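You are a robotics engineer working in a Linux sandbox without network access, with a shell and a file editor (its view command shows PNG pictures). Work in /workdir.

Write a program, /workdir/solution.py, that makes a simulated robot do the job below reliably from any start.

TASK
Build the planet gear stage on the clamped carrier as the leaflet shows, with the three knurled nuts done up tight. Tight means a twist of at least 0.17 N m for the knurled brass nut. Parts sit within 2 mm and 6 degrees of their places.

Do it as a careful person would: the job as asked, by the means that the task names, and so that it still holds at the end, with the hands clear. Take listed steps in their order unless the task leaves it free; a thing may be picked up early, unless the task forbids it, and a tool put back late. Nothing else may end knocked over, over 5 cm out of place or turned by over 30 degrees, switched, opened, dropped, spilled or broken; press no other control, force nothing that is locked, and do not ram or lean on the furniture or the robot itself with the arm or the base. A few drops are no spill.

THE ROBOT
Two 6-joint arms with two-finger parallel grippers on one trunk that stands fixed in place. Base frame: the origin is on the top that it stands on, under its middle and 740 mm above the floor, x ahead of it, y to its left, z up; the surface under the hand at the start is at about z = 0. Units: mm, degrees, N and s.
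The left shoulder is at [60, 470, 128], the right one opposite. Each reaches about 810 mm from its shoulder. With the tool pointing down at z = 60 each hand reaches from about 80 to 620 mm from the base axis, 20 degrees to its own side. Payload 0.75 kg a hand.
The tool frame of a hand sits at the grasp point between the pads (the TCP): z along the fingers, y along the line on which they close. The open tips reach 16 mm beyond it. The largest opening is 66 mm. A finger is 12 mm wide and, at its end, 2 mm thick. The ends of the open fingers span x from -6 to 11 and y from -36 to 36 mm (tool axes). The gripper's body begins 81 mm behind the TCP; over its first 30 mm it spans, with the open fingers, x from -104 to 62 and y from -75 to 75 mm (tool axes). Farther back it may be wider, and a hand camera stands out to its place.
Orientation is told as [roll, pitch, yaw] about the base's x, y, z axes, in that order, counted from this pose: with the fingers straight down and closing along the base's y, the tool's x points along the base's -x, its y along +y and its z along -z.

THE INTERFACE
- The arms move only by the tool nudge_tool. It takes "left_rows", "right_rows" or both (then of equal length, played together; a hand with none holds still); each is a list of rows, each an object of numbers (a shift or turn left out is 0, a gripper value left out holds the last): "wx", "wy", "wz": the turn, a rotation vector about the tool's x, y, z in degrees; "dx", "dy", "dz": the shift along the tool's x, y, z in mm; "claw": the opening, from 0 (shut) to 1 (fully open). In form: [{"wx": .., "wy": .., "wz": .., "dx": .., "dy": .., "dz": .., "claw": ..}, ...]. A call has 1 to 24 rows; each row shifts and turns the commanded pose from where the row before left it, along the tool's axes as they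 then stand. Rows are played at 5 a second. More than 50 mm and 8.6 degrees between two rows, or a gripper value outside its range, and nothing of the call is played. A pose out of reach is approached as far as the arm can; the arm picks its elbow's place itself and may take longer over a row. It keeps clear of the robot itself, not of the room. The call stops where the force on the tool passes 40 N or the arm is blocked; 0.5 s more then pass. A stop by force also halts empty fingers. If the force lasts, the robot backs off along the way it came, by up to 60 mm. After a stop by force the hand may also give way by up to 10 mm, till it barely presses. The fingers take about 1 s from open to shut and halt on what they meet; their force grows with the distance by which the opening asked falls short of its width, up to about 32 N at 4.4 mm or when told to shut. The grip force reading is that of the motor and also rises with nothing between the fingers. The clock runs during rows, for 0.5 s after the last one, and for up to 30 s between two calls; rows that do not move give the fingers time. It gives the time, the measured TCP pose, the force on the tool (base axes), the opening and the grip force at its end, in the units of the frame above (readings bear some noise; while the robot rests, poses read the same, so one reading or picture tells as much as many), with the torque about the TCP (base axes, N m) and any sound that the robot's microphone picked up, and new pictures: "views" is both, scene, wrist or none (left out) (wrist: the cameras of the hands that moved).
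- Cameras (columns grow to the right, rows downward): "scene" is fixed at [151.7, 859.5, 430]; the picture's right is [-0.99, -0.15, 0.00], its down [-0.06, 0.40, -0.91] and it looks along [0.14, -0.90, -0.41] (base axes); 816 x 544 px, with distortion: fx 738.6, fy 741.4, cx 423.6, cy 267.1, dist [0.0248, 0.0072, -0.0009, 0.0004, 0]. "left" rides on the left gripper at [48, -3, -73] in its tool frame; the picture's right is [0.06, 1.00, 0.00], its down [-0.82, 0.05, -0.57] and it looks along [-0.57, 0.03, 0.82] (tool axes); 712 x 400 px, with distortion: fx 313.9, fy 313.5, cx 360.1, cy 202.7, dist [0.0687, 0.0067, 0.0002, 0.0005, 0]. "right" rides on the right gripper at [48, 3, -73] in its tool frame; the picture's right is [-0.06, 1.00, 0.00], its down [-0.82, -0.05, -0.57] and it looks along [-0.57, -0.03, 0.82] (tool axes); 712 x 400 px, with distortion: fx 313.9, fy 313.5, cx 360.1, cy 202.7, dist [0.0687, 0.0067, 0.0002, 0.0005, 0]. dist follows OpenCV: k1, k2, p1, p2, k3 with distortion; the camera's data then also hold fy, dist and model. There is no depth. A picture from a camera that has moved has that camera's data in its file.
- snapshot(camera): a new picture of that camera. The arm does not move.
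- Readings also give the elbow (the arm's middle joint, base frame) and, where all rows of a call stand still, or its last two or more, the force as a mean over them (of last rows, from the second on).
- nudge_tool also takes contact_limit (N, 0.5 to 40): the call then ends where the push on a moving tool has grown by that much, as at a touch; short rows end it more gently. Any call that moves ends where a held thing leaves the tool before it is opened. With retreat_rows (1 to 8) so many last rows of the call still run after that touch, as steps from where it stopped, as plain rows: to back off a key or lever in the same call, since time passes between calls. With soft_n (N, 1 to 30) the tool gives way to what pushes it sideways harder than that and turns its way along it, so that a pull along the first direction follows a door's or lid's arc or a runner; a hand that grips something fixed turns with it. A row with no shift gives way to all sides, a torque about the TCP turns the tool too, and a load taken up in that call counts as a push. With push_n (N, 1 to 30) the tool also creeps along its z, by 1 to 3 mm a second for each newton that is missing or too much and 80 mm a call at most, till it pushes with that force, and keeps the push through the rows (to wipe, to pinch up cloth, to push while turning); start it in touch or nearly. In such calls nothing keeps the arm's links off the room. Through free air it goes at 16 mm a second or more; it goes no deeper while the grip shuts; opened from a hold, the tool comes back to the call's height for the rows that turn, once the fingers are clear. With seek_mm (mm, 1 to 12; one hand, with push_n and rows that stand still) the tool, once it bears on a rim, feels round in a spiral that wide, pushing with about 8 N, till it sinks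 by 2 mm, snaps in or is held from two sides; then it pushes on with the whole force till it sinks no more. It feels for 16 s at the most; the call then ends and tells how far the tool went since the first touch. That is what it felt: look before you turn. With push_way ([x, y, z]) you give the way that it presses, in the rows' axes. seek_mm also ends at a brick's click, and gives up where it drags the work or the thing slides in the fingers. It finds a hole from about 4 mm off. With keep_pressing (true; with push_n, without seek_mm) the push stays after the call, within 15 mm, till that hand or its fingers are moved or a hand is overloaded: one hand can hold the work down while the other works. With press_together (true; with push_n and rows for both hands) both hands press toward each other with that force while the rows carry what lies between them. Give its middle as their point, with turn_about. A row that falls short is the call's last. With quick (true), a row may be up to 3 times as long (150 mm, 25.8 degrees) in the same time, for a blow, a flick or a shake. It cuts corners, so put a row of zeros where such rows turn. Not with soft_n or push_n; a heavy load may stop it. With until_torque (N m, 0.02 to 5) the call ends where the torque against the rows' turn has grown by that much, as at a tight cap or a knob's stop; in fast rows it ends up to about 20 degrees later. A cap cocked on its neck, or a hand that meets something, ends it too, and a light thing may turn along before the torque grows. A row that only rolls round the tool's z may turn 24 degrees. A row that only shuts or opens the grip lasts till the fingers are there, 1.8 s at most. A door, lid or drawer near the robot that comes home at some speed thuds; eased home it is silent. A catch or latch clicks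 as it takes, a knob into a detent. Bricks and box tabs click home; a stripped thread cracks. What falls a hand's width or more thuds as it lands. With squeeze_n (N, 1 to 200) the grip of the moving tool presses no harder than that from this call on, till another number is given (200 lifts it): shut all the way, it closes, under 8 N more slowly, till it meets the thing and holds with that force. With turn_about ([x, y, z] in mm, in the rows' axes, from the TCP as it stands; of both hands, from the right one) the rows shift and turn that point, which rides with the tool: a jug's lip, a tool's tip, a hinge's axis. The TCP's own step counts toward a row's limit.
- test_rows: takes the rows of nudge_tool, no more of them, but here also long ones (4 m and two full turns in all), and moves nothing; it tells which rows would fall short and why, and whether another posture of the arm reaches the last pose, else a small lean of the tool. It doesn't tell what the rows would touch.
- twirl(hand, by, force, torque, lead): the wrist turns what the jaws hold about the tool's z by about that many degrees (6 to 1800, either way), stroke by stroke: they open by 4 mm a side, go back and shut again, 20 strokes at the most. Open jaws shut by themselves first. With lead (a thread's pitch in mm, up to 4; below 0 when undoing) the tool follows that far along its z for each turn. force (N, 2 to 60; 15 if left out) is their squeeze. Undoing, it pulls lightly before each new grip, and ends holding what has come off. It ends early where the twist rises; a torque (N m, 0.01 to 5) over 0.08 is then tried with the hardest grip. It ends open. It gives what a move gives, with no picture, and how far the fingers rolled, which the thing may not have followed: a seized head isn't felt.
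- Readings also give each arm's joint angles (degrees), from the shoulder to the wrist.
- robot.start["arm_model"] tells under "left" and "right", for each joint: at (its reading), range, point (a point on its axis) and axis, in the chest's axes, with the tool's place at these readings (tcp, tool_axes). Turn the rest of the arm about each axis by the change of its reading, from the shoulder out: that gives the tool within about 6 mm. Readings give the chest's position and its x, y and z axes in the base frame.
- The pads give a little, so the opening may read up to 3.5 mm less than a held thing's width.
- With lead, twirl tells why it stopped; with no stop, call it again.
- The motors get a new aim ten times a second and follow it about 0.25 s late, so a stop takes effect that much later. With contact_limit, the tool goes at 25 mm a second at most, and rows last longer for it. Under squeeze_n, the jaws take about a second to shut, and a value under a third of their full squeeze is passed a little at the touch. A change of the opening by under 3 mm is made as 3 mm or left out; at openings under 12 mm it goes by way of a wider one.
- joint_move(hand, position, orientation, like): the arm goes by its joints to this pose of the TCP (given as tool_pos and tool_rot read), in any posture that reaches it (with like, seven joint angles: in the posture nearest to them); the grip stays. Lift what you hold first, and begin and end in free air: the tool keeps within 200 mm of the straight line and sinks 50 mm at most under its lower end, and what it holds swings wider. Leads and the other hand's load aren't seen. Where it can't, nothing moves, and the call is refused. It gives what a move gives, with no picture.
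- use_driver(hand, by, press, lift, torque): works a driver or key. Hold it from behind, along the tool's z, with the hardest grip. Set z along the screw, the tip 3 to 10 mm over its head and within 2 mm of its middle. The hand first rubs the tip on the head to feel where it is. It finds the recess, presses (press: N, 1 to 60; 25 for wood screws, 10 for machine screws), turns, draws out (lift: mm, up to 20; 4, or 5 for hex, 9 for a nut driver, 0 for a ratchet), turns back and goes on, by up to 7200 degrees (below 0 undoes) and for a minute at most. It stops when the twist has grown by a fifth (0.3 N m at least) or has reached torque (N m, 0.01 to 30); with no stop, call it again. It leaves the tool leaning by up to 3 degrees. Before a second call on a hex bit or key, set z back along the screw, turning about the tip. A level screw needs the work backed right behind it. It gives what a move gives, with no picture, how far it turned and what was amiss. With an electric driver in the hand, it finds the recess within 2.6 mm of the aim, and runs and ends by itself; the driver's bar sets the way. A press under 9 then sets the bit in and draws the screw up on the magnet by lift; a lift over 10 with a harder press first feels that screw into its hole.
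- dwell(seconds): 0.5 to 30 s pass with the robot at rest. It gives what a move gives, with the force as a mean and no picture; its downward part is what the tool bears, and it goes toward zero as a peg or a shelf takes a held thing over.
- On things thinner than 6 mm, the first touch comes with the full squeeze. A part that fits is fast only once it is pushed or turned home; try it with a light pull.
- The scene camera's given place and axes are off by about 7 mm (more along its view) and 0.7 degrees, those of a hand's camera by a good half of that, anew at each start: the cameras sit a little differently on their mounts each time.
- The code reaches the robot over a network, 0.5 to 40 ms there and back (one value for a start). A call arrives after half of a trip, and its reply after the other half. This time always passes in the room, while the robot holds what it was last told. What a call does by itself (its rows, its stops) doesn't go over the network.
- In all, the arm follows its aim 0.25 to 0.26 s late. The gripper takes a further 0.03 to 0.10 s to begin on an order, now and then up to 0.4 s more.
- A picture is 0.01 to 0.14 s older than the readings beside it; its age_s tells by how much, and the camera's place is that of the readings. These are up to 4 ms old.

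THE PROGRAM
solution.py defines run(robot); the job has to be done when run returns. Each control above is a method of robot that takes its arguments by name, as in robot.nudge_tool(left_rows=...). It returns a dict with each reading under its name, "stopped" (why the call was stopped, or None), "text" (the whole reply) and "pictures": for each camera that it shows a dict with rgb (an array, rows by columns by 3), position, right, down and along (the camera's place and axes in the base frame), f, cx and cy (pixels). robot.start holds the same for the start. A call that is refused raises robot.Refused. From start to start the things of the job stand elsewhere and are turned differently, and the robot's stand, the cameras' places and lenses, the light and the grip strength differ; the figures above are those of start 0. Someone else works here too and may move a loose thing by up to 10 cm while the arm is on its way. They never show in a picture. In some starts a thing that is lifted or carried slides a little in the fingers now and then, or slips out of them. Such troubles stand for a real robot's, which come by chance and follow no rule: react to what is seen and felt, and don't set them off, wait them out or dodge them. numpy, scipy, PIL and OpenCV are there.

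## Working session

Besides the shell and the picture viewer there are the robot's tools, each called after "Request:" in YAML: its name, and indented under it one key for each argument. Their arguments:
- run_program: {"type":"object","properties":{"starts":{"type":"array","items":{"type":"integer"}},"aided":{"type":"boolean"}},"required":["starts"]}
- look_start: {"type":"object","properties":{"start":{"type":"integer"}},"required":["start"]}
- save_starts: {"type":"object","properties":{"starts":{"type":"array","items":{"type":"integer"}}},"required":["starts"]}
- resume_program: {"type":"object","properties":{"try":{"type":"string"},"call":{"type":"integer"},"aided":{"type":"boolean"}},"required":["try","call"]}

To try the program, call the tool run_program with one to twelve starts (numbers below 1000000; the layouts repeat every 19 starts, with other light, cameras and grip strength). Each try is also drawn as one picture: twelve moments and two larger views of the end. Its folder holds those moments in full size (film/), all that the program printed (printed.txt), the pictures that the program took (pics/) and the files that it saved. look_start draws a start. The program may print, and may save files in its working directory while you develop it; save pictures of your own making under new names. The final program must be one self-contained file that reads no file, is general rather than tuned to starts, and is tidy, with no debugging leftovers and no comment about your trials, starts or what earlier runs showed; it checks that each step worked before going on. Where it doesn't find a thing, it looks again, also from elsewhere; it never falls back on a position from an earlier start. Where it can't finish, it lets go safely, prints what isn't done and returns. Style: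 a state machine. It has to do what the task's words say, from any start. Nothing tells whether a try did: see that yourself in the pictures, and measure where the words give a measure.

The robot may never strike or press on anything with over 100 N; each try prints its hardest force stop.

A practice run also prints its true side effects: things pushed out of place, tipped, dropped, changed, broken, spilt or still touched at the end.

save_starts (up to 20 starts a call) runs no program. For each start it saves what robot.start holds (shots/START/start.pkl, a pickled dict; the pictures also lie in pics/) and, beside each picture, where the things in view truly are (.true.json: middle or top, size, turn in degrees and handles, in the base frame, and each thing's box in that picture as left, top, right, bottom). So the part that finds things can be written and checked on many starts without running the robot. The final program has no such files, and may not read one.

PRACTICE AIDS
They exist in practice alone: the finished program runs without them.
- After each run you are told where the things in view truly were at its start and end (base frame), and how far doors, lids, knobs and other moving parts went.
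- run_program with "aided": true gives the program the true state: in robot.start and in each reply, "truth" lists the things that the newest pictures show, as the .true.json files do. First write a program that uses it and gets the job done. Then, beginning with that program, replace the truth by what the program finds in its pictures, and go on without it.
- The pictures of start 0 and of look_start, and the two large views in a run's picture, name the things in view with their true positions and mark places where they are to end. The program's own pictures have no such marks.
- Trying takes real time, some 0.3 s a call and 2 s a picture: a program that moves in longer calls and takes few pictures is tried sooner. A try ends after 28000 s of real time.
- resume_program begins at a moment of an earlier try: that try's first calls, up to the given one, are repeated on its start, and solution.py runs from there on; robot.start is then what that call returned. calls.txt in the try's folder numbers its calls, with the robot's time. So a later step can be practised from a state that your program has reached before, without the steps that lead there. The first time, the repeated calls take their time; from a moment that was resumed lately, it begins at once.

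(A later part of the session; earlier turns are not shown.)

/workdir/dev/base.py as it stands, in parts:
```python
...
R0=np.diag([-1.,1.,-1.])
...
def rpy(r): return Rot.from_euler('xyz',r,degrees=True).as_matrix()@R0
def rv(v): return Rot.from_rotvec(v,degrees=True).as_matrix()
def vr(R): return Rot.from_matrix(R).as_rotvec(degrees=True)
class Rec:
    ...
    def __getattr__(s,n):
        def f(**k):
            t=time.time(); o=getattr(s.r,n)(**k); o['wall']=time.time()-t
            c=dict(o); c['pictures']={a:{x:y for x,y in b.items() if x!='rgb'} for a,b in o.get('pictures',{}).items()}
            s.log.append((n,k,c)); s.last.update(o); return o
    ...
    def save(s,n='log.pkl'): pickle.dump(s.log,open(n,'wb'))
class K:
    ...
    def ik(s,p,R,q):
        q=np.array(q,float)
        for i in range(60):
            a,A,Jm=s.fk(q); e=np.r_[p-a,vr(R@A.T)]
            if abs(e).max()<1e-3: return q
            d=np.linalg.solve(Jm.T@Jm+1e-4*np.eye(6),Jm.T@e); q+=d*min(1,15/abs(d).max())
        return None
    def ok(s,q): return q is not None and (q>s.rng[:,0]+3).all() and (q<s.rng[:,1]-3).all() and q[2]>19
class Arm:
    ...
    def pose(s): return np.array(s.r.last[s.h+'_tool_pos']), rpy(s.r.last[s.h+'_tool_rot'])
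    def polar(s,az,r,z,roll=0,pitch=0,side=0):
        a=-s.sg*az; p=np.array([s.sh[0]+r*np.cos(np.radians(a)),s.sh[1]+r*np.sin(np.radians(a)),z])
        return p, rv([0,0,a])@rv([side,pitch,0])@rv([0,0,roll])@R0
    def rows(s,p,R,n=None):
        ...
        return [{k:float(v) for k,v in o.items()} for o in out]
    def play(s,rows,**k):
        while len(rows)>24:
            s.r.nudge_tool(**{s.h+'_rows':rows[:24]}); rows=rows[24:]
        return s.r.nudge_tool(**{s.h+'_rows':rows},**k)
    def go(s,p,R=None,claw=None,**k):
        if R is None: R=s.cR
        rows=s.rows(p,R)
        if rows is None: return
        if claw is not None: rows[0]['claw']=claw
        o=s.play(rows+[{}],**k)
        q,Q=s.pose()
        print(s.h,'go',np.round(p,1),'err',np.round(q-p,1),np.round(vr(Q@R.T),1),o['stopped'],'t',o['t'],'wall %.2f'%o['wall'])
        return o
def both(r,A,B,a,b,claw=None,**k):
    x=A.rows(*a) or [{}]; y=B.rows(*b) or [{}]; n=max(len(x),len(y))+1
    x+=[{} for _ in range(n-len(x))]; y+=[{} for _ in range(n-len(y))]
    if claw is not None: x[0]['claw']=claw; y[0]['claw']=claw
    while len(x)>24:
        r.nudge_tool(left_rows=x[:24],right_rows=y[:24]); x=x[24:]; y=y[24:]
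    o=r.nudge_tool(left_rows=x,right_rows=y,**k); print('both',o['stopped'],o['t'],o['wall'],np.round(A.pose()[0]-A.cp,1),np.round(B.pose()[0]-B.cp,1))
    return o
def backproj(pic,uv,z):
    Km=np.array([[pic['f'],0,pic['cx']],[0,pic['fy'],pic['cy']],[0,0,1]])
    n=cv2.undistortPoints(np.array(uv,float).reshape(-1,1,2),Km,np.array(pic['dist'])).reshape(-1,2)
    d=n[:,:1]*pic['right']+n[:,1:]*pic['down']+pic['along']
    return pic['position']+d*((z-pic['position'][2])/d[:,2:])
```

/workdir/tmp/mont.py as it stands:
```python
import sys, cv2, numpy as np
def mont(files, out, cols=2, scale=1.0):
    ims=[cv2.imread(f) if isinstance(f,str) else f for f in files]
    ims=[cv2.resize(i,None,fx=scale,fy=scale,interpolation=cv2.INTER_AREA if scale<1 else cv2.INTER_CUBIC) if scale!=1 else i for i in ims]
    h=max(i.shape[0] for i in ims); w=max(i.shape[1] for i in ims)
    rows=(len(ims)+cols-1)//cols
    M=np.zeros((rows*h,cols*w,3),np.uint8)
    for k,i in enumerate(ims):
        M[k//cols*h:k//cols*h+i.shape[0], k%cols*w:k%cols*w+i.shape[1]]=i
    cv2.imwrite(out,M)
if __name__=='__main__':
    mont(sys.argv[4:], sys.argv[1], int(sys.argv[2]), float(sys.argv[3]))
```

View /workdir/tmp/a.png

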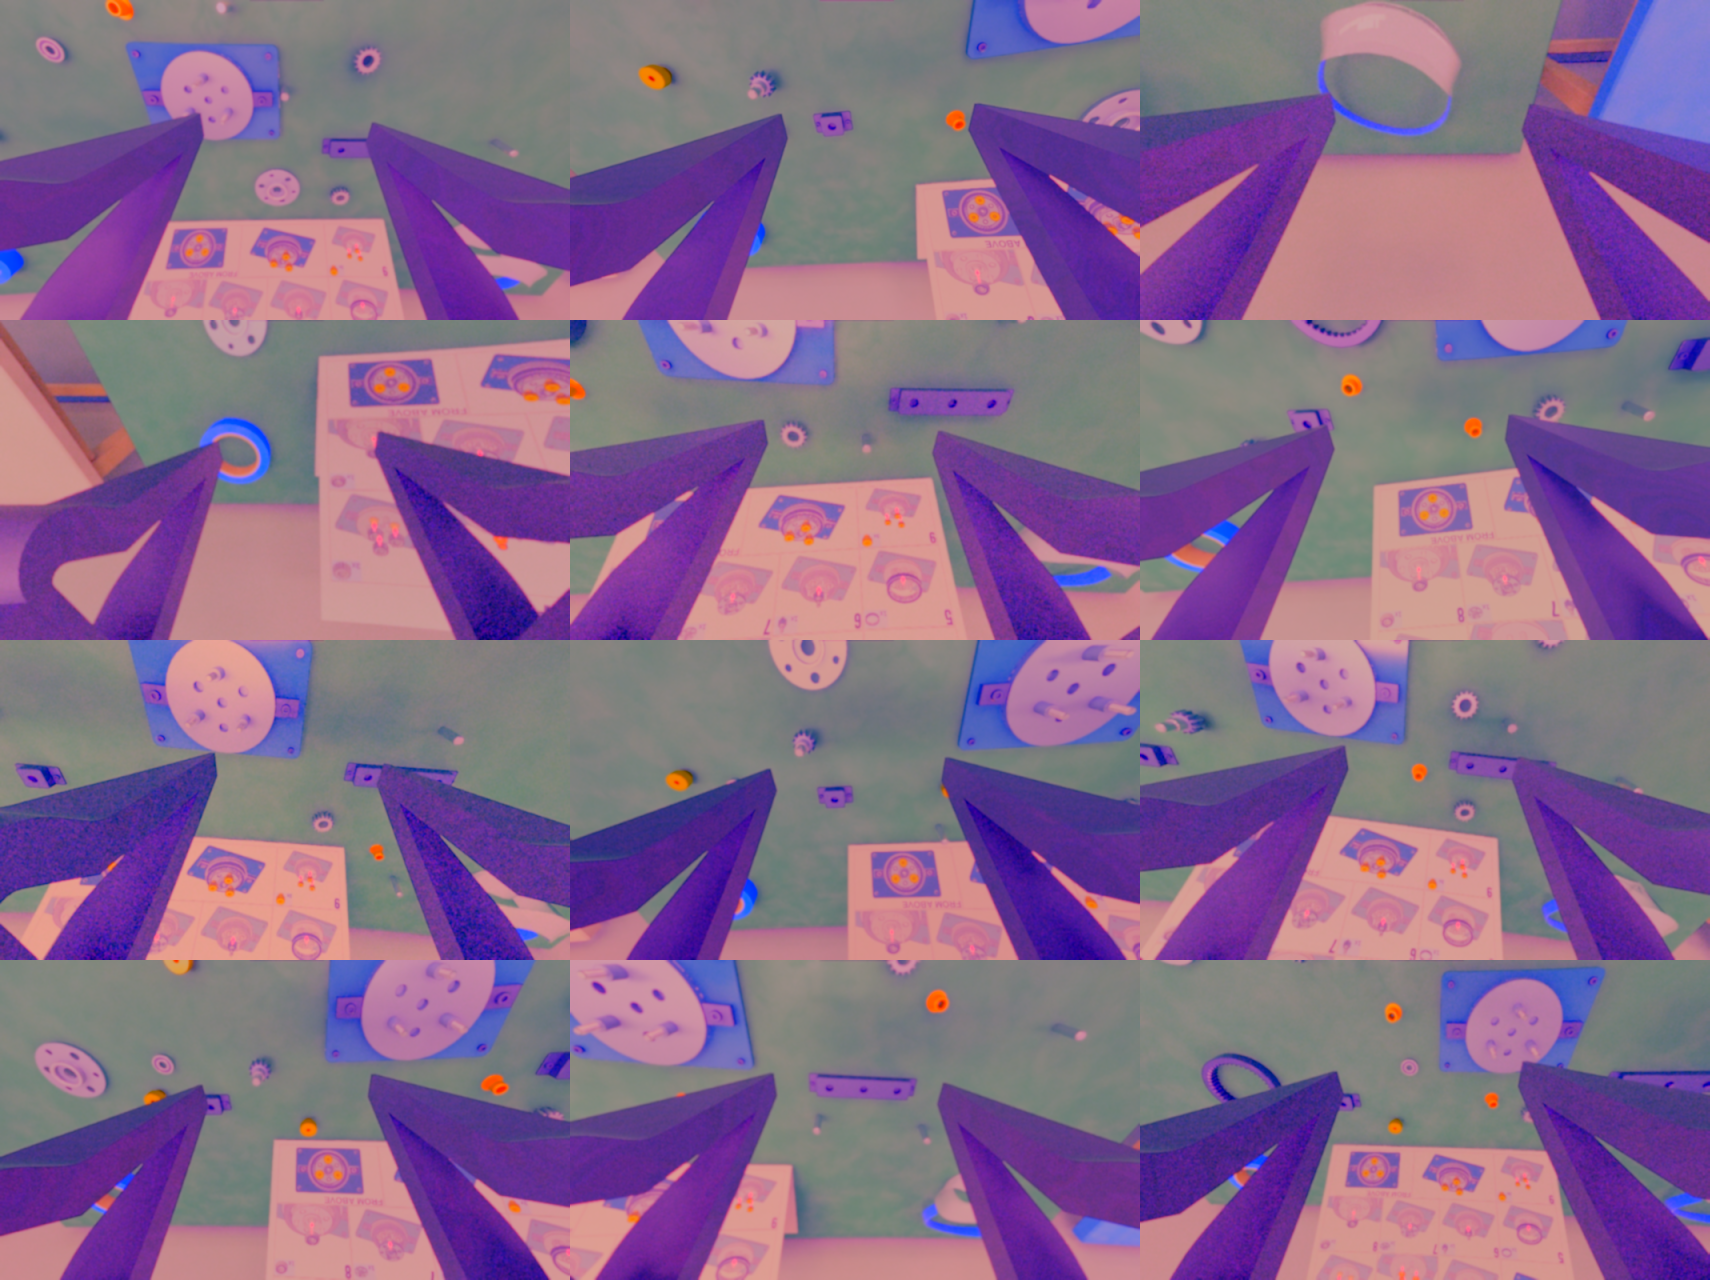

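```bash
cd /workdir; python3 - <<'E'
s=open('dev/base.py').read()
s=s.replace("""c['pictures']={a:{x:y for x,y in b.items() if x!='rgb'} for a,b in o.get('pictures',{}).items()}""","""c['pictures']={a:{x:(cv2.imencode('.png',y)[1] if x=='rgb' else y) for x,y in b.items()} for a,b in o.get('pictures',{}).items()}""")
s=s.replace("def rv(v)","""def torpy(R): return Rot.from_matrix(R@R0).as_euler('xyz',degrees=True)
_f=open('out.txt','w') if 'runs' in os.getcwd() else sys.stdout
say=print
def print(*a): say(*a,file=_f,flush=True)
def rv(v)""")
s=s.replace("""        q,Q=s.pose()
        print(s.h,'go'""","""        s.check(o); q,Q=s.pose()
        print(s.h,'go'""")
s=s.replace("    def play(s,","""    def check(s,o):
        if o['stopped'] or any('reach' in k and k.startswith(s.h) for k in o):
            print('RESYNC',[l for l in o['text'].split('\\n') if 'reach' in l],o['stopped']); s.cp,s.cR=s.pose(); s.cq=np.array(s.r.last[s.h+'_joint angles'])[J]
    def jm(s,p,R):
        q=s.k.ik(np.array(p,float),R,s.cq)
        if not s.k.ok(q): print('unreachable',s.h,np.round(p),q); return None
        t=s.r.last['t']
        try: o=s.r.joint_move(hand=s.h,position=[float(x) for x in p],orientation=[float(x) for x in torpy(R)],like=[float(x) for x in np.insert(q,2,0)])
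        except s.r.Refused as e: print('refused',e); return None
        a,A=s.pose(); print(s.h,'jm dq',np.round(abs(q-s.cq).max()),np.round(p),'err',np.round(a-p,1),np.round(vr(A@R.T),1),o['stopped'],'dt %.1f'%(o['t']-t),'wall %.1f'%o['wall'])
        s.cp,s.cR,s.cq=np.array(p,float),R,q
        return o
    def play(s,""")
s=s.replace("print('both',","A.check(o); B.check(o); print('both',")
open('dev/base.py','w').write(s)
E
cat > dev/e2.py <<'E'
def run(robot):
    r=Rec(robot); t0=time.time()
    try:
        L=Arm(r,'left'); Rr=Arm(r,'right'); pts=[]
        def blue(o):
            for c,pic in o['pictures'].items():
                I=np.log(cv2.blur(pic['rgb'],(5,5)).astype(float)[::3,::3]+4); a=I[...,0]-I[...,1]; b=I[...,2]-I[...,1]
                g=(a<-.2)&(b<-.05); a-=np.median(a[g]); b-=np.median(b[g])
                m=(b>.2)&(b-a>.38)&(I[...,1]>3.6)
                v,u=np.nonzero(m)
                if len(u):
                    P=backproj(pic,np.c_[u,v]*3,8); P=P[(P[:,0]>130)&(P[:,0]<520)&(abs(P[:,1])<200)]; pts.append(P)
        Rr.jm(*Rr.polar(0,300,200)); L.jm(*L.polar(0,300,200))
        if abs(r.start['left_tool_pos'][0]-277.2)<2:
          for z in (60,130,200):
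            for rr in (140,200,300,400,480):
              res=[]
              for az in (70,80,90,100,110):
                p,R=L.polar(az,rr,z); t=L.cR.T@(p-L.cp); w=vr(L.cR.T@R)
                o=r.test_rows(left_rows=[dict(zip('dx dy dz wx wy wz'.split(),map(float,np.r_[t,w])))]); res.append(o['text'][:150])
              print(z,rr,res,o['wall'])
        for i,(az,rr,roll) in enumerate([(-10,330,0),(-10,200,0),(35,200,0),(65,230,0),(65,330,60),(60,380,0),(35,380,0),(10,400,0)]):
            o=both(r,L,Rr,L.polar(az,rr,200,roll*-1,8),Rr.polar(az,rr,200,roll,8),claw=1 if i==0 else None,views='wrist'); blue(o)
        P=np.vstack(pts); P=np.unique(np.round(P/5),axis=0)*5; c=np.median(P,axis=0)
        for i in range(5):
            Q=P[np.linalg.norm(P-c,axis=1)<130]; c=(np.percentile(Q,3,axis=0)+np.percentile(Q,97,axis=0))/2
        print('carrier',c)
        both(r,L,Rr,L.polar(10,230,120),Rr.polar(10,230,120))
        for cl in (0.7,.4,.15,1):
            r.nudge_tool(left_rows=[{'claw':cl}],right_rows=[{'claw':cl}],views='wrist')
        for A in (L,Rr):
            d=c[:2]-A.sh[:2]; az=-A.sg*np.degrees(np.arctan2(d[1],d[0])); rr=np.linalg.norm(d)
            A.jm(*A.polar(az,rr-170,190,0,0)); r.snapshot(camera=A.h)
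            for (da,dr,z,roll,pitch,side) in [(0,-60,140,0,-5,0),(0,-15,105,0,0,0),(1,-5,100,0,-15,0),(-1,-15,105,60,0,0),(0,-5,105,120,0,0),(0,-15,105,60,0,12),(0,-15,110,-60,0,-12),(1,-10,105,-120,0,0),(-1,-15,105,-60,0,0),(-1,-15,103,0,0,0),(-1,-15,125,0,0,0),(-1,-15,103,0,0,0),(-1.5,-15,103,0,0,0),(-1,-15,103,0,0,0),(0,-100,130,0,-10,0)]:
                if abs(roll)>0:
                    if A.jm(*A.polar(az+da,rr+dr,z,roll,pitch,side)): r.snapshot(camera=A.h)
                else: A.go(*A.polar(az+da,rr+dr,z,roll,pitch,side),views='wrist')
            A.jm(*A.polar(10,300,200))
    finally:
        r.save(); print(time.time()-t0)
E
cat dev/base.py dev/e2.py > solution.py
```

```text
(no output)
```

Request:
run_program:
  starts: [0,1,10,13]
  aided: true

```text
start 0: the program ran to its end; ended at 77 s after 138 calls; force stops 0; side effects: none; picture: runs/004_start0/film.png
truly, at the start (base frame, mm): planet pin middle [326.0, 76.0, 20.0], turned 144.0 degrees; flanged bronze bush middle [471.0, -118.0, 10.0], turned -74.0 degrees; planet gear middle [508.0, 168.0, 8.0], turned -12.0 degrees; planet pin middle [408.0, 383.0, 20.0], turned 68.0 degrees; flanged bronze bush middle [238.0, -109.0, 10.0], turned 102.0 degrees; planet gear middle [187.0, 3.0, 8.0], turned 71.0 degrees; planet pin middle [234.0, 11.0, 20.0], turned 42.0 degrees; flanged bronze bush middle [184.0, 338.0, 10.0], turned -130.0 degrees; planet gear middle [289.0, 178.0, 8.0], turned 31.0 degrees; toothed ring gear middle [138.0, -270.0, 9.0], turned -43.0 degrees; sun gear shaft middle [397.0, -341.0, 27.0], turned -100.0 degrees; carrier top plate middle [494.0, 61.0, 9.0], turned -73.0 degrees; sun shaft bearing middle [284.0, -204.0, 4.0], turned 136.0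 degrees; knurled brass nut middle [380.0, -460.0, 11.0], turned 154.0 degrees; knurled brass nut middle [298.0, -384.0, 11.0], turned -7.0 degrees; knurled brass nut middle [462.0, -353.0, 11.0], turned -166.0 degrees
truly, at the end (base frame, mm): planet pin middle [326.0, 76.0, 20.0], turned 144.0 degrees; flanged bronze bush middle [471.0, -118.0, 10.0], turned -74.0 degrees; planet gear middle [508.0, 168.0, 8.0], turned -12.0 degrees; planet pin middle [408.0, 383.0, 20.0], turned 68.0 degrees; flanged bronze bush middle [238.0, -109.0, 10.0], turned 102.0 degrees; planet gear middle [187.0, 3.0, 8.0], turned 71.0 degrees; planet pin middle [234.0, 11.0, 20.0], turned 42.0 degrees; flanged bronze bush middle [184.0, 338.0, 10.0], turned -130.0 degrees; planet gear middle [289.0, 178.0, 8.0], turned 31.0 degrees; toothed ring gear middle [138.0, -270.0, 9.0], turned -43.0 degrees; sun gear shaft middle [397.0, -341.0, 27.0], turned -100.0 degrees; carrier top plate middle [494.0, 61.0, 9.0], turned -73.0 degrees; sun shaft bearing middle [284.0, -204.0, 4.0], turned 136.0 degrees; knurled brass nut middle [380.0, -460.0, 11.0], turned 154.0 degrees; knurled brass nut middle [298.0, -384.0, 11.0], turned -7.0 degrees; knurled brass nut middle [462.0, -353.0, 11.0], turned -166.0 degrees

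start 1: the program ran to its end; ended at 65 s after 58 calls; force stops 1, the hardest at 50 N; side effects: none; picture: runs/004_start1/film.png
truly, at the start (base frame, mm): planet pin middle [113.0, 78.0, 20.0], turned -142.0 degrees; flanged bronze bush middle [164.0, 87.0, 10.0], turned -128.0 degrees; planet gear middle [42.0, 287.0, 8.0], turned 15.0 degrees; planet pin middle [62.0, 55.0, 20.0], turned -149.0 degrees; flanged bronze bush middle [99.0, 135.0, 10.0], turned 175.0 degrees; planet gear middle [246.0, 51.0, 8.0], turned -39.0 degrees; planet pin middle [280.0, 139.0, 20.0], turned 124.0 degrees; flanged bronze bush middle [345.0, 133.0, 10.0], turned 12.0 degrees; planet gear middle [79.0, 223.0, 8.0], turned -95.0 degrees; toothed ring gear middle [21.0, -291.0, 9.0], turned -152.0 degrees; sun gear shaft middle [57.0, -175.0, 27.0], turned -80.0 degrees; carrier top plate middle [274.0, -462.0, 9.0], turned -171.0 degrees; knurled brass nut middle [263.0, -174.0, 11.0], turned -86.0 degrees; knurled brass nut middle [197.0, -324.0, 11.0], turned -21.0 degrees; knurled brass nut middle [185.0, -163.0, 11.0], turned 5.0 degrees; safety goggles middle [455.0, 425.0, 37.0], turned -105.0 degrees
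truly, at the end (base frame, mm): planet pin middle [113.0, 78.0, 20.0], turned -142.0 degrees; flanged bronze bush middle [164.0, 87.0, 10.0], turned -128.0 degrees; planet gear middle [42.0, 287.0, 8.0], turned 15.0 degrees; planet pin middle [62.0, 55.0, 20.0], turned -149.0 degrees; flanged bronze bush middle [99.0, 135.0, 10.0], turned 175.0 degrees; planet gear middle [246.0, 51.0, 8.0], turned -39.0 degrees; planet pin middle [280.0, 139.0, 20.0], turned 124.0 degrees; flanged bronze bush middle [345.0, 133.0, 10.0], turned 12.0 degrees; planet gear middle [79.0, 223.0, 8.0], turned -95.0 degrees; toothed ring gear middle [21.0, -291.0, 9.0], turned -152.0 degrees; sun gear shaft middle [57.0, -175.0, 27.0], turned -80.0 degrees; carrier top plate middle [274.0, -462.0, 9.0], turned -171.0 degrees; sun shaft bearing middle [132.0, -278.0, 4.0], turned -106.0 degrees; knurled brass nut middle [263.0, -174.0, 11.0], turned -86.0 degrees; knurled brass nut middle [197.0, -324.0, 11.0], turned -21.0 degrees; knurled brass nut middle [185.0, -163.0, 11.0], turned 5.0 degrees

start 10: the program ran to its end; ended at 72 s after 63 calls; force stops 0; side effects: none; picture: runs/004_start10/film.png
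truly, at the start (base frame, mm): planet pin middle [417.0, 367.0, 20.0], turned 136.0 degrees; flanged bronze bush middle [437.0, 91.0, 10.0], turned -134.0 degrees; planet gear middle [340.0, 140.0, 8.0], turned -32.0 degrees; planet pin middle [355.0, 196.0, 20.0], turned -33.0 degrees; flanged bronze bush middle [448.0, -28.0, 10.0], turned -167.0 degrees; planet gear middle [261.0, 215.0, 8.0], turned -43.0 degrees; planet pin middle [179.0, 131.0, 20.0], turned 108.0 degrees; planet gear middle [491.0, 166.0, 8.0], turned 22.0 degrees; toothed ring gear middle [181.0, -158.0, 9.0], turned 171.0 degrees; sun gear shaft middle [402.0, -197.0, 27.0], turned -44.0 degrees; carrier top plate middle [409.0, -446.0, 9.0], turned 53.0 degrees; sun shaft bearing middle [399.0, -325.0, 4.0], turned 94.0 degrees; knurled brass nut middle [496.0, -137.0, 11.0], turned 176.0 degrees; knurled brass nut middle [446.0, -348.0, 11.0], turned 21.0 degrees; knurled brass nut middle [287.0, -264.0, 11.0], turned 34.0 degrees; leaflet middle [631.0, 16.0, 133.0], turned -91.0 degrees
truly, at the end (base frame, mm): planet pin middle [417.0, 367.0, 20.0], turned 136.0 degrees; flanged bronze bush middle [437.0, 91.0, 10.0], turned -134.0 degrees; planet gear middle [340.0, 140.0, 8.0], turned -32.0 degrees; planet pin middle [355.0, 196.0, 20.0], turned -33.0 degrees; flanged bronze bush middle [448.0, -28.0, 10.0], turned -167.0 degrees; planet gear middle [261.0, 215.0, 8.0], turned -43.0 degrees; planet pin middle [179.0, 131.0, 20.0], turned 108.0 degrees; planet gear middle [491.0, 166.0, 8.0], turned 22.0 degrees; toothed ring gear middle [181.0, -158.0, 9.0], turned 171.0 degrees; sun gear shaft middle [402.0, -197.0, 27.0], turned -44.0 degrees; carrier top plate middle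 [409.0, -446.0, 9.0], turned 53.0 degrees; sun shaft bearing middle [399.0, -325.0, 4.0], turned 94.0 degrees; knurled brass nut middle [496.0, -137.0, 11.0], turned 176.0 degrees; knurled brass nut middle [446.0, -348.0, 11.0], turned 21.0 degrees; knurled brass nut middle [287.0, -264.0, 11.0], turned 34.0 degrees; safety goggles middle [655.0, 425.0, 37.0], turned -105.0 degrees

start 13: the program ran to its end; ended at 74 s after 63 calls; force stops 0; side effects: none; picture: runs/004_start13/film.png
truly, at the start (base frame, mm): planet pin middle [480.0, 300.0, 20.0], turned 66.0 degrees; flanged bronze bush middle [317.0, -179.0, 10.0], turned -39.0 degrees; planet gear middle [474.0, 39.0, 8.0], turned 153.0 degrees; planet pin middle [469.0, 145.0, 20.0], turned 141.0 degrees; flanged bronze bush middle [308.0, 278.0, 10.0], turned -79.0 degrees; planet gear middle [269.0, 231.0, 8.0], turned 7.0 degrees; planet pin middle [329.0, 428.0, 20.0], turned -32.0 degrees; flanged bronze bush middle [451.0, -29.0, 10.0], turned 37.0 degrees; planet gear middle [232.0, 291.0, 8.0], turned 65.0 degrees; toothed ring gear middle [434.0, -427.0, 9.0], turned 131.0 degrees; sun gear shaft middle [249.0, -273.0, 27.0], turned -144.0 degrees; carrier top plate middle [236.0, -424.0, 9.0], turned 179.0 degrees; sun shaft bearing middle [394.0, -162.0, 4.0], turned 81.0 degrees; knurled brass nut middle [504.0, -192.0, 11.0], turned 74.0 degrees; knurled brass nut middle [240.0, -212.0, 11.0], turned 52.0 degrees; leaflet middle [662.0, -111.0, 133.0], turned -90.0 degrees
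truly, at the end (base frame, mm): planet pin middle [480.0, 300.0, 20.0], turned 66.0 degrees; flanged bronze bush middle [317.0, -179.0, 10.0], turned -39.0 degrees; planet gear middle [474.0, 39.0, 8.0], turned 153.0 degrees; planet pin middle [469.0, 145.0, 20.0], turned 141.0 degrees; flanged bronze bush middle [308.0, 278.0, 10.0], turned -79.0 degrees; planet gear middle [269.0, 231.0, 8.0], turned 7.0 degrees; planet pin middle [329.0, 428.0, 20.0], turned -32.0 degrees; flanged bronze bush middle [451.0, -29.0, 10.0], turned 37.0 degrees; planet gear middle [232.0, 291.0, 8.0], turned 65.0 degrees; toothed ring gear middle [434.0, -427.0, 9.0], turned 131.0 degrees; sun gear shaft middle [249.0, -273.0, 27.0], turned -144.0 degrees; carrier top plate middle [236.0, -424.0, 9.0], turned 179.0 degrees; sun shaft bearing middle [394.0, -162.0, 4.0], turned 81.0 degrees; knurled brass nut middle [504.0, -192.0, 11.0], turned 74.0 degrees; knurled brass nut middle [240.0, -212.0, 11.0], turned 52.0 degrees; safety goggles middle [655.0, 425.0, 37.0], turned -105.0 degrees
```

```bash
cd /workdir; python3 - <<'E'
import re
L=open('runs/004_start0/out.txt').read().split('\n')
seen=set()
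for l in L:
    if re.match(r'\d+ \d+ \[',l):
        z,r,rest=l.split(' ',2); a=eval(rest[:rest.rindex(']')+1]); 
        for x in a:
            k=re.sub(r'[\d.]+','#',x)
            if k not in seen: seen.add(k); print('   ',x)
        print(z,r,['body' if 'body' in x else ('short' if 'short by' in x else 'ok') for x in a],rest[-18:-12])
E
grep -v "^[0-9]* [0-9]* \[" runs/004_start1/out.txt | cut -c1-170 | head -42; grep carrier runs/004*/out.txt; tail -qn1 runs/004*/out.txt
```

```text
    every row is in reach
    left hand would fall short: row 1 (row 1: the arm would meet the robot's body; short by 8.0 mm and 2.0 degrees; no clear posture reaches the last pose
    left hand would fall short: row 1 (row 1: the arm would meet the robot's body; short by 36.0 mm and 9.0 degrees; no clear posture reaches the last pos
    left hand would fall short: row 1 (row 1: the arm would meet the robot's body; short by 93.0 mm and 25.0 degrees; no clear posture reaches the last po
    left hand would fall short: row 1 (row 1: the arm would meet the robot's body; short by 134.0 mm and 37.0 degrees; no clear posture reaches the last p
60 140 ['ok', 'body', 'body', 'body', 'body'] 0.3082
60 200 ['ok', 'body', 'body', 'body', 'body'] .31755
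60 300 ['ok', 'body', 'body', 'body', 'body'] 0.2517
60 400 ['ok', 'body', 'body', 'body', 'body'] 0.3457
60 480 ['ok', 'body', 'body', 'body', 'body'] .46179
130 140 ['ok', 'body', 'body', 'body', 'body'] .25287
130 200 ['ok', 'body', 'body', 'body', 'body'] .34269
130 300 ['ok', 'body', 'body', 'body', 'body'] 0.3774
130 400 ['ok', 'body', 'body', 'body', 'body'] 0.3598
130 480 ['ok', 'body', 'body', 'body', 'body'] 0.4202
200 140 ['ok', 'body', 'body', 'body', 'body'] .25669
200 200 ['ok', 'body', 'body', 'body', 'body'] 0.2615
200 300 ['ok', 'body', 'body', 'body', 'body'] 0.3748
200 400 ['ok', 'body', 'body', 'body', 'body'] .38799
200 480 ['ok', 'body', 'body', 'body', 'body'] .46312
right jm dq 22.0 [ 360. -470.  200.] err [-1.1  1.3 -0.6] [-0.1  0.3  0.1] None dt 1.2 wall 1.0
left jm dq 23.0 [360. 470. 200.] err [ 0.7  0.2 -5.8] [ 0.1  1.5 -0. ] None dt 1.2 wall 0.9
both None 3.6 3.4805498123168945 [-2.  -1.1 -7.2] [-3.1 -0.2 -5.3]
both None 5.0 3.189985513687134 [ 3.4  2.3 -6.2] [ 1.5 -2.1 -1.8]
both None 7.0 2.8956568241119385 [-0.7 -0.2 -3.8] [-1.  -2.1 -2.6]
both None 8.6 4.217536449432373 [-2.2  4.4 -4.3] [-2.1 -4.2 -1.9]
both None 11.0 4.3443825244903564 [-1.9  2.2 -3.3] [-1.3 -2.7 -3.6]
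both None 13.4 3.8258533477783203 [-2.1  1.7 -5.1] [-1.2  0.  -4.6]
both None 15.0 3.734570264816284 [ 0.   2.9 -5.6] [ 2.3 -0.5 -6. ]
both None 16.6 3.9186532497406006 [-2.8  0.7 -5.3] [-1.2 -0.7 -6.9]
carrier [170. -25.  10.]
RESYNC [] stopped in row 6 (right hand): the force on the tool passed its limit at 50 N (the readings are from after the stop); the commanded pose is now the measured one
RESYNC [] stopped in row 6 (right hand): the force on the tool passed its limit at 50 N (the readings are from after the stop); the commanded pose is now the measured one
both stopped in row 6 (right hand): the force on the tool passed its limit at 50 N (the readings are from after the stop); the commanded pose is now the measured one 18.4
refused it found no way there; nothing moved
RESYNC ["left hand out of reach, approached as far as the arm can: row 13 (row 13: the arm would meet the robot's body; short by 4.0 mm and 0.0 degrees)"] None
left go [157.   33.6 140. ] err [ 6.9  2.8 -1.3] [ 0.8 -0.5  0.5] None t 26.5 wall 5.11
RESYNC ["left hand out of reach, approached as far as the arm can: row 1 (row 1: the arm would meet the robot's body; short by 18.0 mm and 1.0 degrees)"] None
left go [166.7 -10.4 105. ] err [-0.4 36.7 26.3] [-3.1 -1.4  0.5] None t 27.2 wall 2.60
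RESYNC ["left hand out of reach, approached as far as the arm can: row 1 (row 1: the arm would meet the robot's body; short by 29.0 mm and 6.0 degrees)"] None
left go [160.3 -21.9 100. ] err [ 6.1 47.9 31.5] [11.6  1.8  1.6] None t 28.0 wall 1.71
left jm dq 60.0 [175.  -8. 105.] err [-1.6  3.5 -7.3] [ 0.9  0.3 -0.2] None dt 1.5 wall 2.0
refused it found no way there; nothing moved
refused it found no way there; nothing moved
left jm dq 127.0 [167. -10. 110.] err [-0.4  2.7 -7.3] [1.1 0.  0.3] None dt 2.5 wall 2.6
refused it found no way there; nothing moved
left jm dq 12.0 [175.  -8. 105.] err [-1.   1.7 -7.3] [ 0.9  0.8 -0. ] None dt 1.0 wall 1.3
left go [175.1  -8.4 103. ] err [ 0.9  2.1 -8.2] [ 0.9  0.2 -0. ] None t 35.4 wall 3.80
left go [175.1  -8.4 125. ] err [  0.2   4.9 -19.9] [ 2.2  0.5 -0. ] None t 36.4 wall 2.05
left go [175.1  -8.4 103. ] err [ 0.8  2.1 -7.2] [ 0.9  0.2 -0. ] None t 37.3 wall 2.35
left go [179.3  -7.4 103. ] err [-0.1  2.2 -7.6] [ 0.9  0.2 -0.1] None t 38.3 wall 2.62
left go [175.1  -8.4 103. ] err [ 1.   2.1 -7.7] [1.  0.2 0.1] None t 39.2 wall 1.66
RESYNC ["left hand out of reach, approached as far as the arm can: row 2 (row 2: the arm would meet the robot's body; short by 20.0 mm and 2.0 degrees)"] None
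left go [148.3  72.6 130. ] err [ 16.4 -46.3 -25.1] [7.6 1.7 0.6] None t 40.4 wall 2.74
left jm dq 67.0 [355. 418. 200.] err [ 2.1 -0.5 -6. ] [ 0.3  0.9 -0.2] None dt 2.1 wall 2.4
right jm dq 68.0 [ 129. -190.  190.] err [ 0.4 -3.  -4.9] [-0.9  0.1 -0.3] None dt 2.0 wall 3.7
right go [155.6 -83.2 140. ] err [-3.3 -4.3 -5.1] [-1.1  0.4 -0. ] None t 45.9 wall 2.02
right go [166.4 -39.6 105. ] err [-1.8 -2.1 -5.4] [-0.9  0.2  0.1] None t 47.1 wall 1.95
RESYNC ["right hand out of reach, approached as far as the arm can: row 2 (row 2: the arm would meet the robot's body; short by 4.0 mm and 6.0 degrees)"] None
right go [161.1 -28.  100. ] err [  1.8  -5.  -13.4] [-7.6  2.  -0.5] None t 48.0 wall 1.61
right jm dq 60.0 [174. -41. 105.] err [-1.9 -2.7 -5.4] [-0.8  0.1 -0.5] None dt 1.5 wall 2.3
right jm dq 60.0 [169. -30. 105.] err [ 0.2 -4.3 -6.4] [-1.1  0.2 -0.6] None dt 1.6 wall 1.4
runs/004_start0/out.txt:carrier [309.175 -12.5    10.   ]
runs/004_start1/out.txt:carrier [170. -25.  10.]
runs/004_start10/out.txt:carrier [322.5 -11.8  10. ]
runs/004_start13/out.txt:carrier [315. -35.  10.]
161.21907019615173
126.04456996917725
137.570050239563
137.54902005195618
```

```bash
cd /workdir; python3 - <<'E'
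import pickle,re
log=pickle.load(open('runs/004_start0/log.pkl','rb'))
T=[o['text'] for n,k,o in log if n=='test_rows']
S={}
for t in T: S.setdefault(re.sub(r'[\d.]+','#',t),t)
for t in S.values(): print(t)
print([re.findall(r'and ([\d.]+) deg',t) for t in T][1::5])
print([re.findall(r'and ([\d.]+) deg',t) for t in T][3::5])
log=pickle.load(open('runs/004_start1/log.pkl','rb'))
for n,k,o in log:
    if o.get('stopped'): print({a:b for a,b in o.items() if a.startswith('right')}); print([{a:round(b) for a,b in r.items()} for r in k['right_rows']])
E
ls runs/004_start1/film; python3 tmp/mont.py tmp/a.png 2 1 runs/004_start1/film/0[34]_*.png
```

```text
every row is in reach
left hand would fall short: row 1 (row 1: the arm would meet the robot's body; short by 8.0 mm and 2.0 degrees; no clear posture reaches the last pose from here; it does with the tool turned by [-3.0, 15.0, 0.0] degrees about the base axes)
left hand would fall short: row 1 (row 1: the arm would meet the robot's body; short by 36.0 mm and 9.0 degrees; no clear posture reaches the last pose from here; it does with the tool turned by [0.0, 15.0, 0.0] degrees about the base axes)
left hand would fall short: row 1 (row 1: the arm would meet the robot's body; short by 119.0 mm and 30.0 degrees; no clear posture reaches the last pose from here)
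[['2.0'], ['3.0'], ['4.0'], ['6.0'], ['7.0'], ['2.0'], ['3.0'], ['4.0'], ['6.0'], ['7.0'], ['2.0'], ['3.0'], ['4.0'], ['6.0'], ['7.0']]
[['25.0'], ['22.0'], ['29.0'], ['35.0'], ['39.0'], ['16.0'], ['22.0'], ['29.0'], ['35.0'], ['39.0'], ['16.0'], ['22.0'], ['29.0'], ['35.0'], ['39.0']]
{'right_tool_pos': [327.5, -430.6, 154.0], 'right_tool_rot': [0.7, -5.2, 3.1], 'right_wrist_force': [-5.5, -2.0, -2.1], 'right_wrist_torque': [0.03, -0.21, -0.02], 'right_opening': 65.9, 'right_grasp_force': 0.0, 'right_joint angles': [8.2, -18.1, 0.0, 123.4, 0.2, 69.6, 5.0], 'right_elbow': [22.8, -475.1, 432.0], "right joints allow a turn about the tool's z of": [170.0, -180.0]}
[{'dx': 28, 'dy': 0, 'dz': 12, 'wx': 0, 'wy': -2, 'wz': 0}, {'dx': 31, 'dy': 0, 'dz': 16, 'wx': 0, 'wy': -2, 'wz': 0}, {'dx': 33, 'dy': 0, 'dz': 19, 'wx': 0, 'wy': -2, 'wz': 0}, {'dx': 35, 'dy': 0, 'dz': 22, 'wx': 0, 'wy': -2, 'wz': 0}, {'dx': 37, 'dy': 0, 'dz': 25, 'wx': 0, 'wy': -2, 'wz': 0}, {}]
00_0s.png
01_7s.png
02_13s.png
03_18s.png
04_26s.png
05_32s.png
06_37s.png
07_42s.png
08_48s.png
09_55s.png
10_60s.png
11_65s.png
```

View /workdir/tmp/a.png

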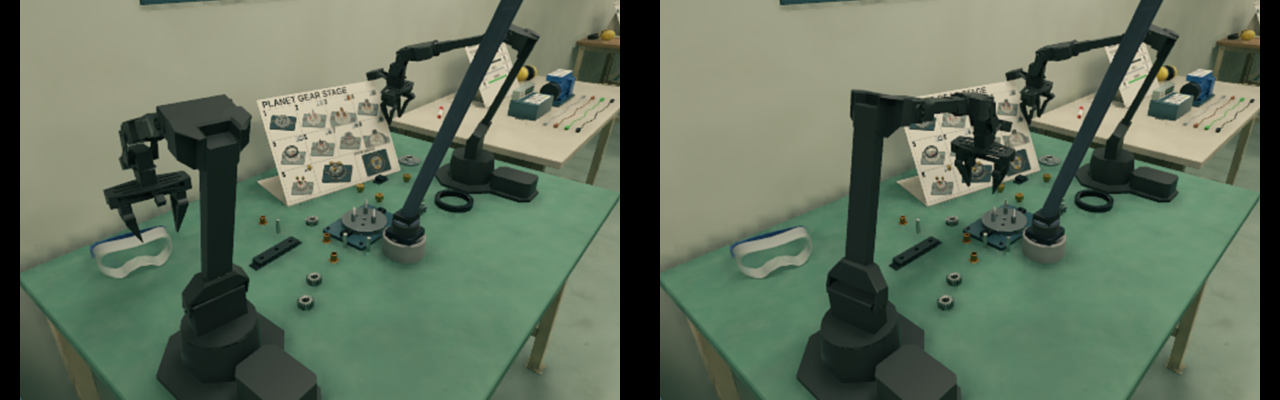

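```bash
cd /workdir
cat > tmp/lg.py <<'E'
import pickle,cv2,numpy as np
def load(run):
    log=pickle.load(open(f'/workdir/runs/{run}/log.pkl','rb')); out=[]; last=dict(log[0][2])
    for i,(n,k,o) in enumerate(log):
        last.update({a:b for a,b in o.items() if a!='pictures'})
        for c,p in o.get('pictures',{}).items():
            p=dict(p)
            if p['rgb'].ndim<3: p['rgb']=cv2.imdecode(p['rgb'],1)
            p['cam']=c; p['i']=i; p['read']=dict(last); out.append(p)
    return log,out
E
python3 - <<'E'
import sys; sys.path.insert(0,'tmp')
from lg import *; from mont import mont
log,P=load('004_start0')
for j,p in enumerate(P):
    if j>26: print(j,p['cam'],p['position'],end='; ')
L=[P[j]['rgb'][20:280,200:520,::-1] for j in (29,30,32,33)]
mont(L,'tmp/a.png',2,2.6)
print(log[-2][2].keys())
E
```

```text
27 left [206.6 181.3 258.3]; 28 left [254.9  88.8 201.3]; 29 left [278.7  43.5 170.1]; 30 left [269.3  44.9 142. ]; 31 left [261.3   4.6 171. ]; 32 left [284.2 -47.8 169.7]; 33 left [242.6  -7.1 148.9]; 34 left [336.8  48.7 152.5]; 35 left [344.3  -5.6 162.1]; 36 left [333.2  44.9 159.7]; 37 left [285.6  44.5 160. ]; 38 left [285.   44.6 177.8]; 39 left [285.   44.7 161.8]; 40 left [288.2  46.3 161.5]; 41 left [287.6  46.3 160.6]; 42 left [234.9 124.8 184.6]; 43 right [ 202.6 -204.6  258.7]; 44 right [ 250.8 -114.7  204.9]; 45 right [275.9 -69.3 171.9]; 46 right [267.3 -70.1 143.2]; 47 right [330.3 -74.4 171.1]; 48 right [355.1 -21.4 170.1]; 49 right [337.8 -74.5 150.3]; 50 right [241.8 -18.8 153.6]; 51 right [271.9  22.5 163.2]; 52 right [261.8 -26.9 160.1]; 53 right [283.6 -69.8 160.9]; 54 right [283.4 -70.6 178.2]; 55 right [283.3 -70.4 165.1]; 56 right [286.4 -72.7 164.8]; 57 right [285.4 -71.7 164.6]; 58 right [ 232.1 -151.8  185.3]; dict_keys(['stopped',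 'text', 't', 'left_tool_pos', 'left_tool_rot', 'left_wrist_force', 'left_wrist_torque', 'left_opening', 'left_grasp_force', 'left_joint angles', 'left_elbow', 'right_tool_pos', 'right_tool_rot', 'right_wrist_force', 'right_wrist_torque', 'right_opening', 'right_grasp_force', 'right_joint angles', 'right_elbow', "right joints allow a turn about the tool's z of", 'chest position', 'chest axes', 'truth', 'pictures', 'wall'])
```

View /workdir/tmp/a.png

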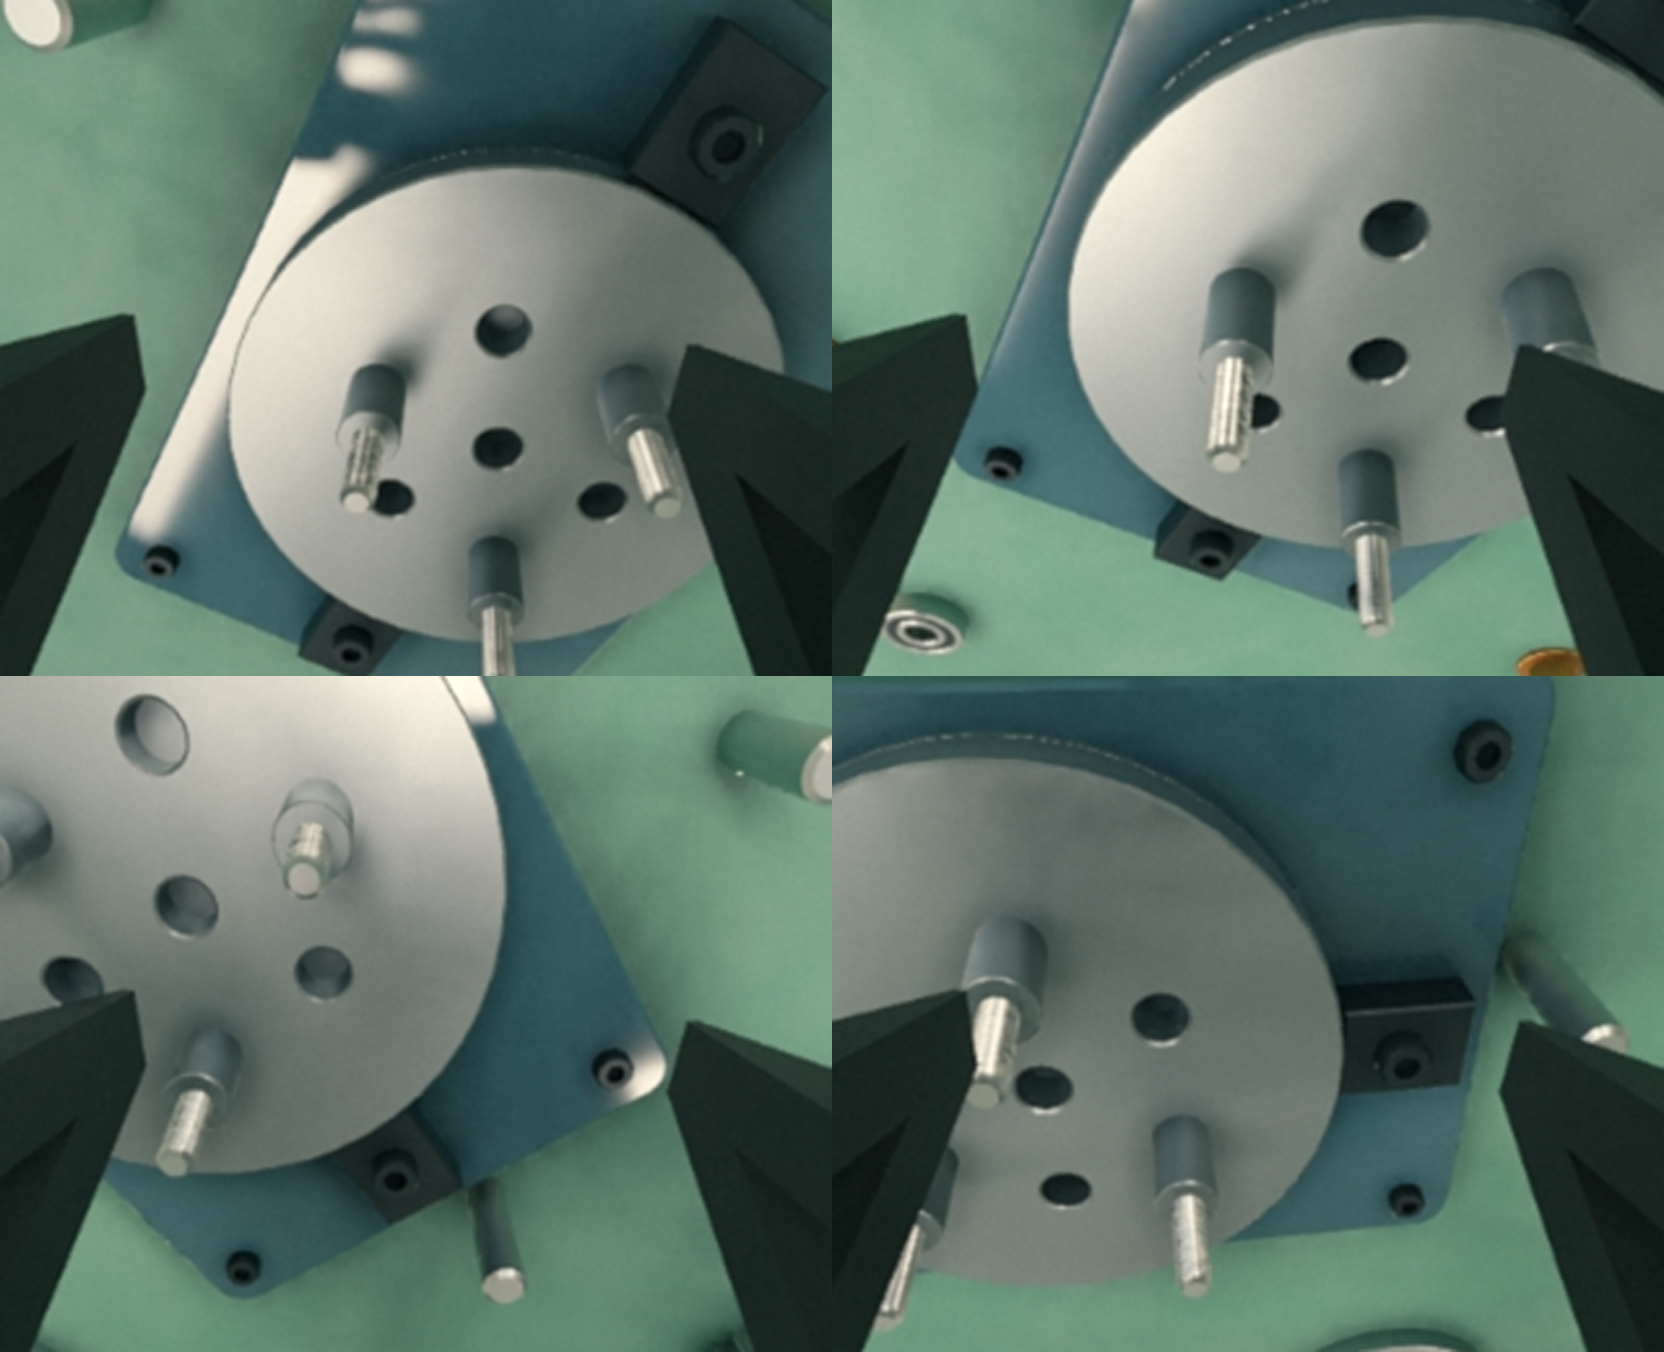

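```bash
cd /workdir; cat > tmp/ba0.py <<'E'
import sys; sys.path.insert(0,'dev')
from lg import *; from base import rv,vr
from scipy.optimize import least_squares
np.set_printoptions(precision=2,suppress=True,linewidth=200)
log,P=load('004_start0')
obs={29:{'h120':(503,330),'s180':(356,500),'s60':(667,503),'h240':(392,497),'h0':(601,500),'c':(497,447),'k+':(727,147),'k-':(352,651),'c--':(160,567),'p180':(368,432),'p300':(496,604)},
30:{'h120':(563,228),'c':(546,359),'s180':(394,460),'s300':(544,627),'k-':(377,555),'c--':(170,468),'p180':(403,367),'p300':(538,533)},
32:{'h240':(152,58),'c':(186,229),'h120':(324,296),'s180':(303,202),'s60':(176,486),'k+':(395,504),'c-+':(614,397),'c++':(243,594),'p180':(313,160),'p60':(198,420)},
33:{'s180':(153,418),'c':(212,411),'h120':(329,341),'h0':(234,513),'s60':(362,610),'k+':(575,391),'c-+':(654,80),'c++':(576,526),'p180':(170,325),'p60':(354,520)}}
def pt(n,s):
    rh,zd,rs,zs,zp,ky,kz,cx,cy,cz=s
    if n=='c': return np.array([0,0,zd])
    if n[0] in 'hsp':
        a=np.radians(float(n[1:])); r,z={'h':(rh,zd),'s':(rs,zs),'p':(rs,zp)}[n[0]]; return np.array([r*np.cos(a),r*np.sin(a),z])
    if n[0]=='k': return np.array([0,ky*int(n[1]+'1'),kz])
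    return np.array([cx*int(n[1]+'1'),cy*int(n[2]+'1'),cz])
def proj(p,R,t,X):
    c=R.T@(X-t); n=c[:2]/c[2]; r2=n@n; k=p['dist']; n=n*(1+k[0]*r2+k[1]*r2*r2); return np.array([p['f']*n[0]+p['cx'],p['fy']*n[1]+p['cy']])
def res(x):
    s=x[:10]; c=x[10:13]; r=[(s[0]-27)*10,(s[1]-22)*10]
    for i,(j,o) in enumerate(obs.items()):
        p=P[j]; d=x[13+6*i:19+6*i]; R=rv(d[3:])@np.array([p['right'],p['down'],p['along']]).T; t=p['position']+d[:3]
        r+=list(d[:3]/20)+list(d[3:]/5)
        for n,uv in o.items():
            r+=list(proj(p,R,t,rv([0,0,c[2]])@pt(n,s)+[c[0],c[1],0])-(np.array([200,20])+(np.array(uv)+.5)/2.6-.5))
    return r
o=least_squares(res,np.r_[27,22,30,60,42,70,22,45,75,12,325,-20,0,np.zeros(24)])
print(o.x[:10],o.x[10:13]); print(o.x[13:].reshape(-1,6)); print(np.sqrt(np.mean(o.fun**2)))
E
python3 tmp/ba0.py
```

```text
[27.   22.   29.06 61.73 40.2  69.81 24.75 51.54 79.73 12.45] [336.18 -29.87   1.67]
[[ 0.57  1.96  0.33 -1.73  2.06 -0.29]
 [ 0.25  2.43 -2.31 -1.83  1.13  0.53]
 [ 0.43 -3.07  2.51 -1.32  2.87 -0.36]
 [-1.25 -1.32  1.08 -0.4   2.83  0.13]]
0.36407622811554813
```

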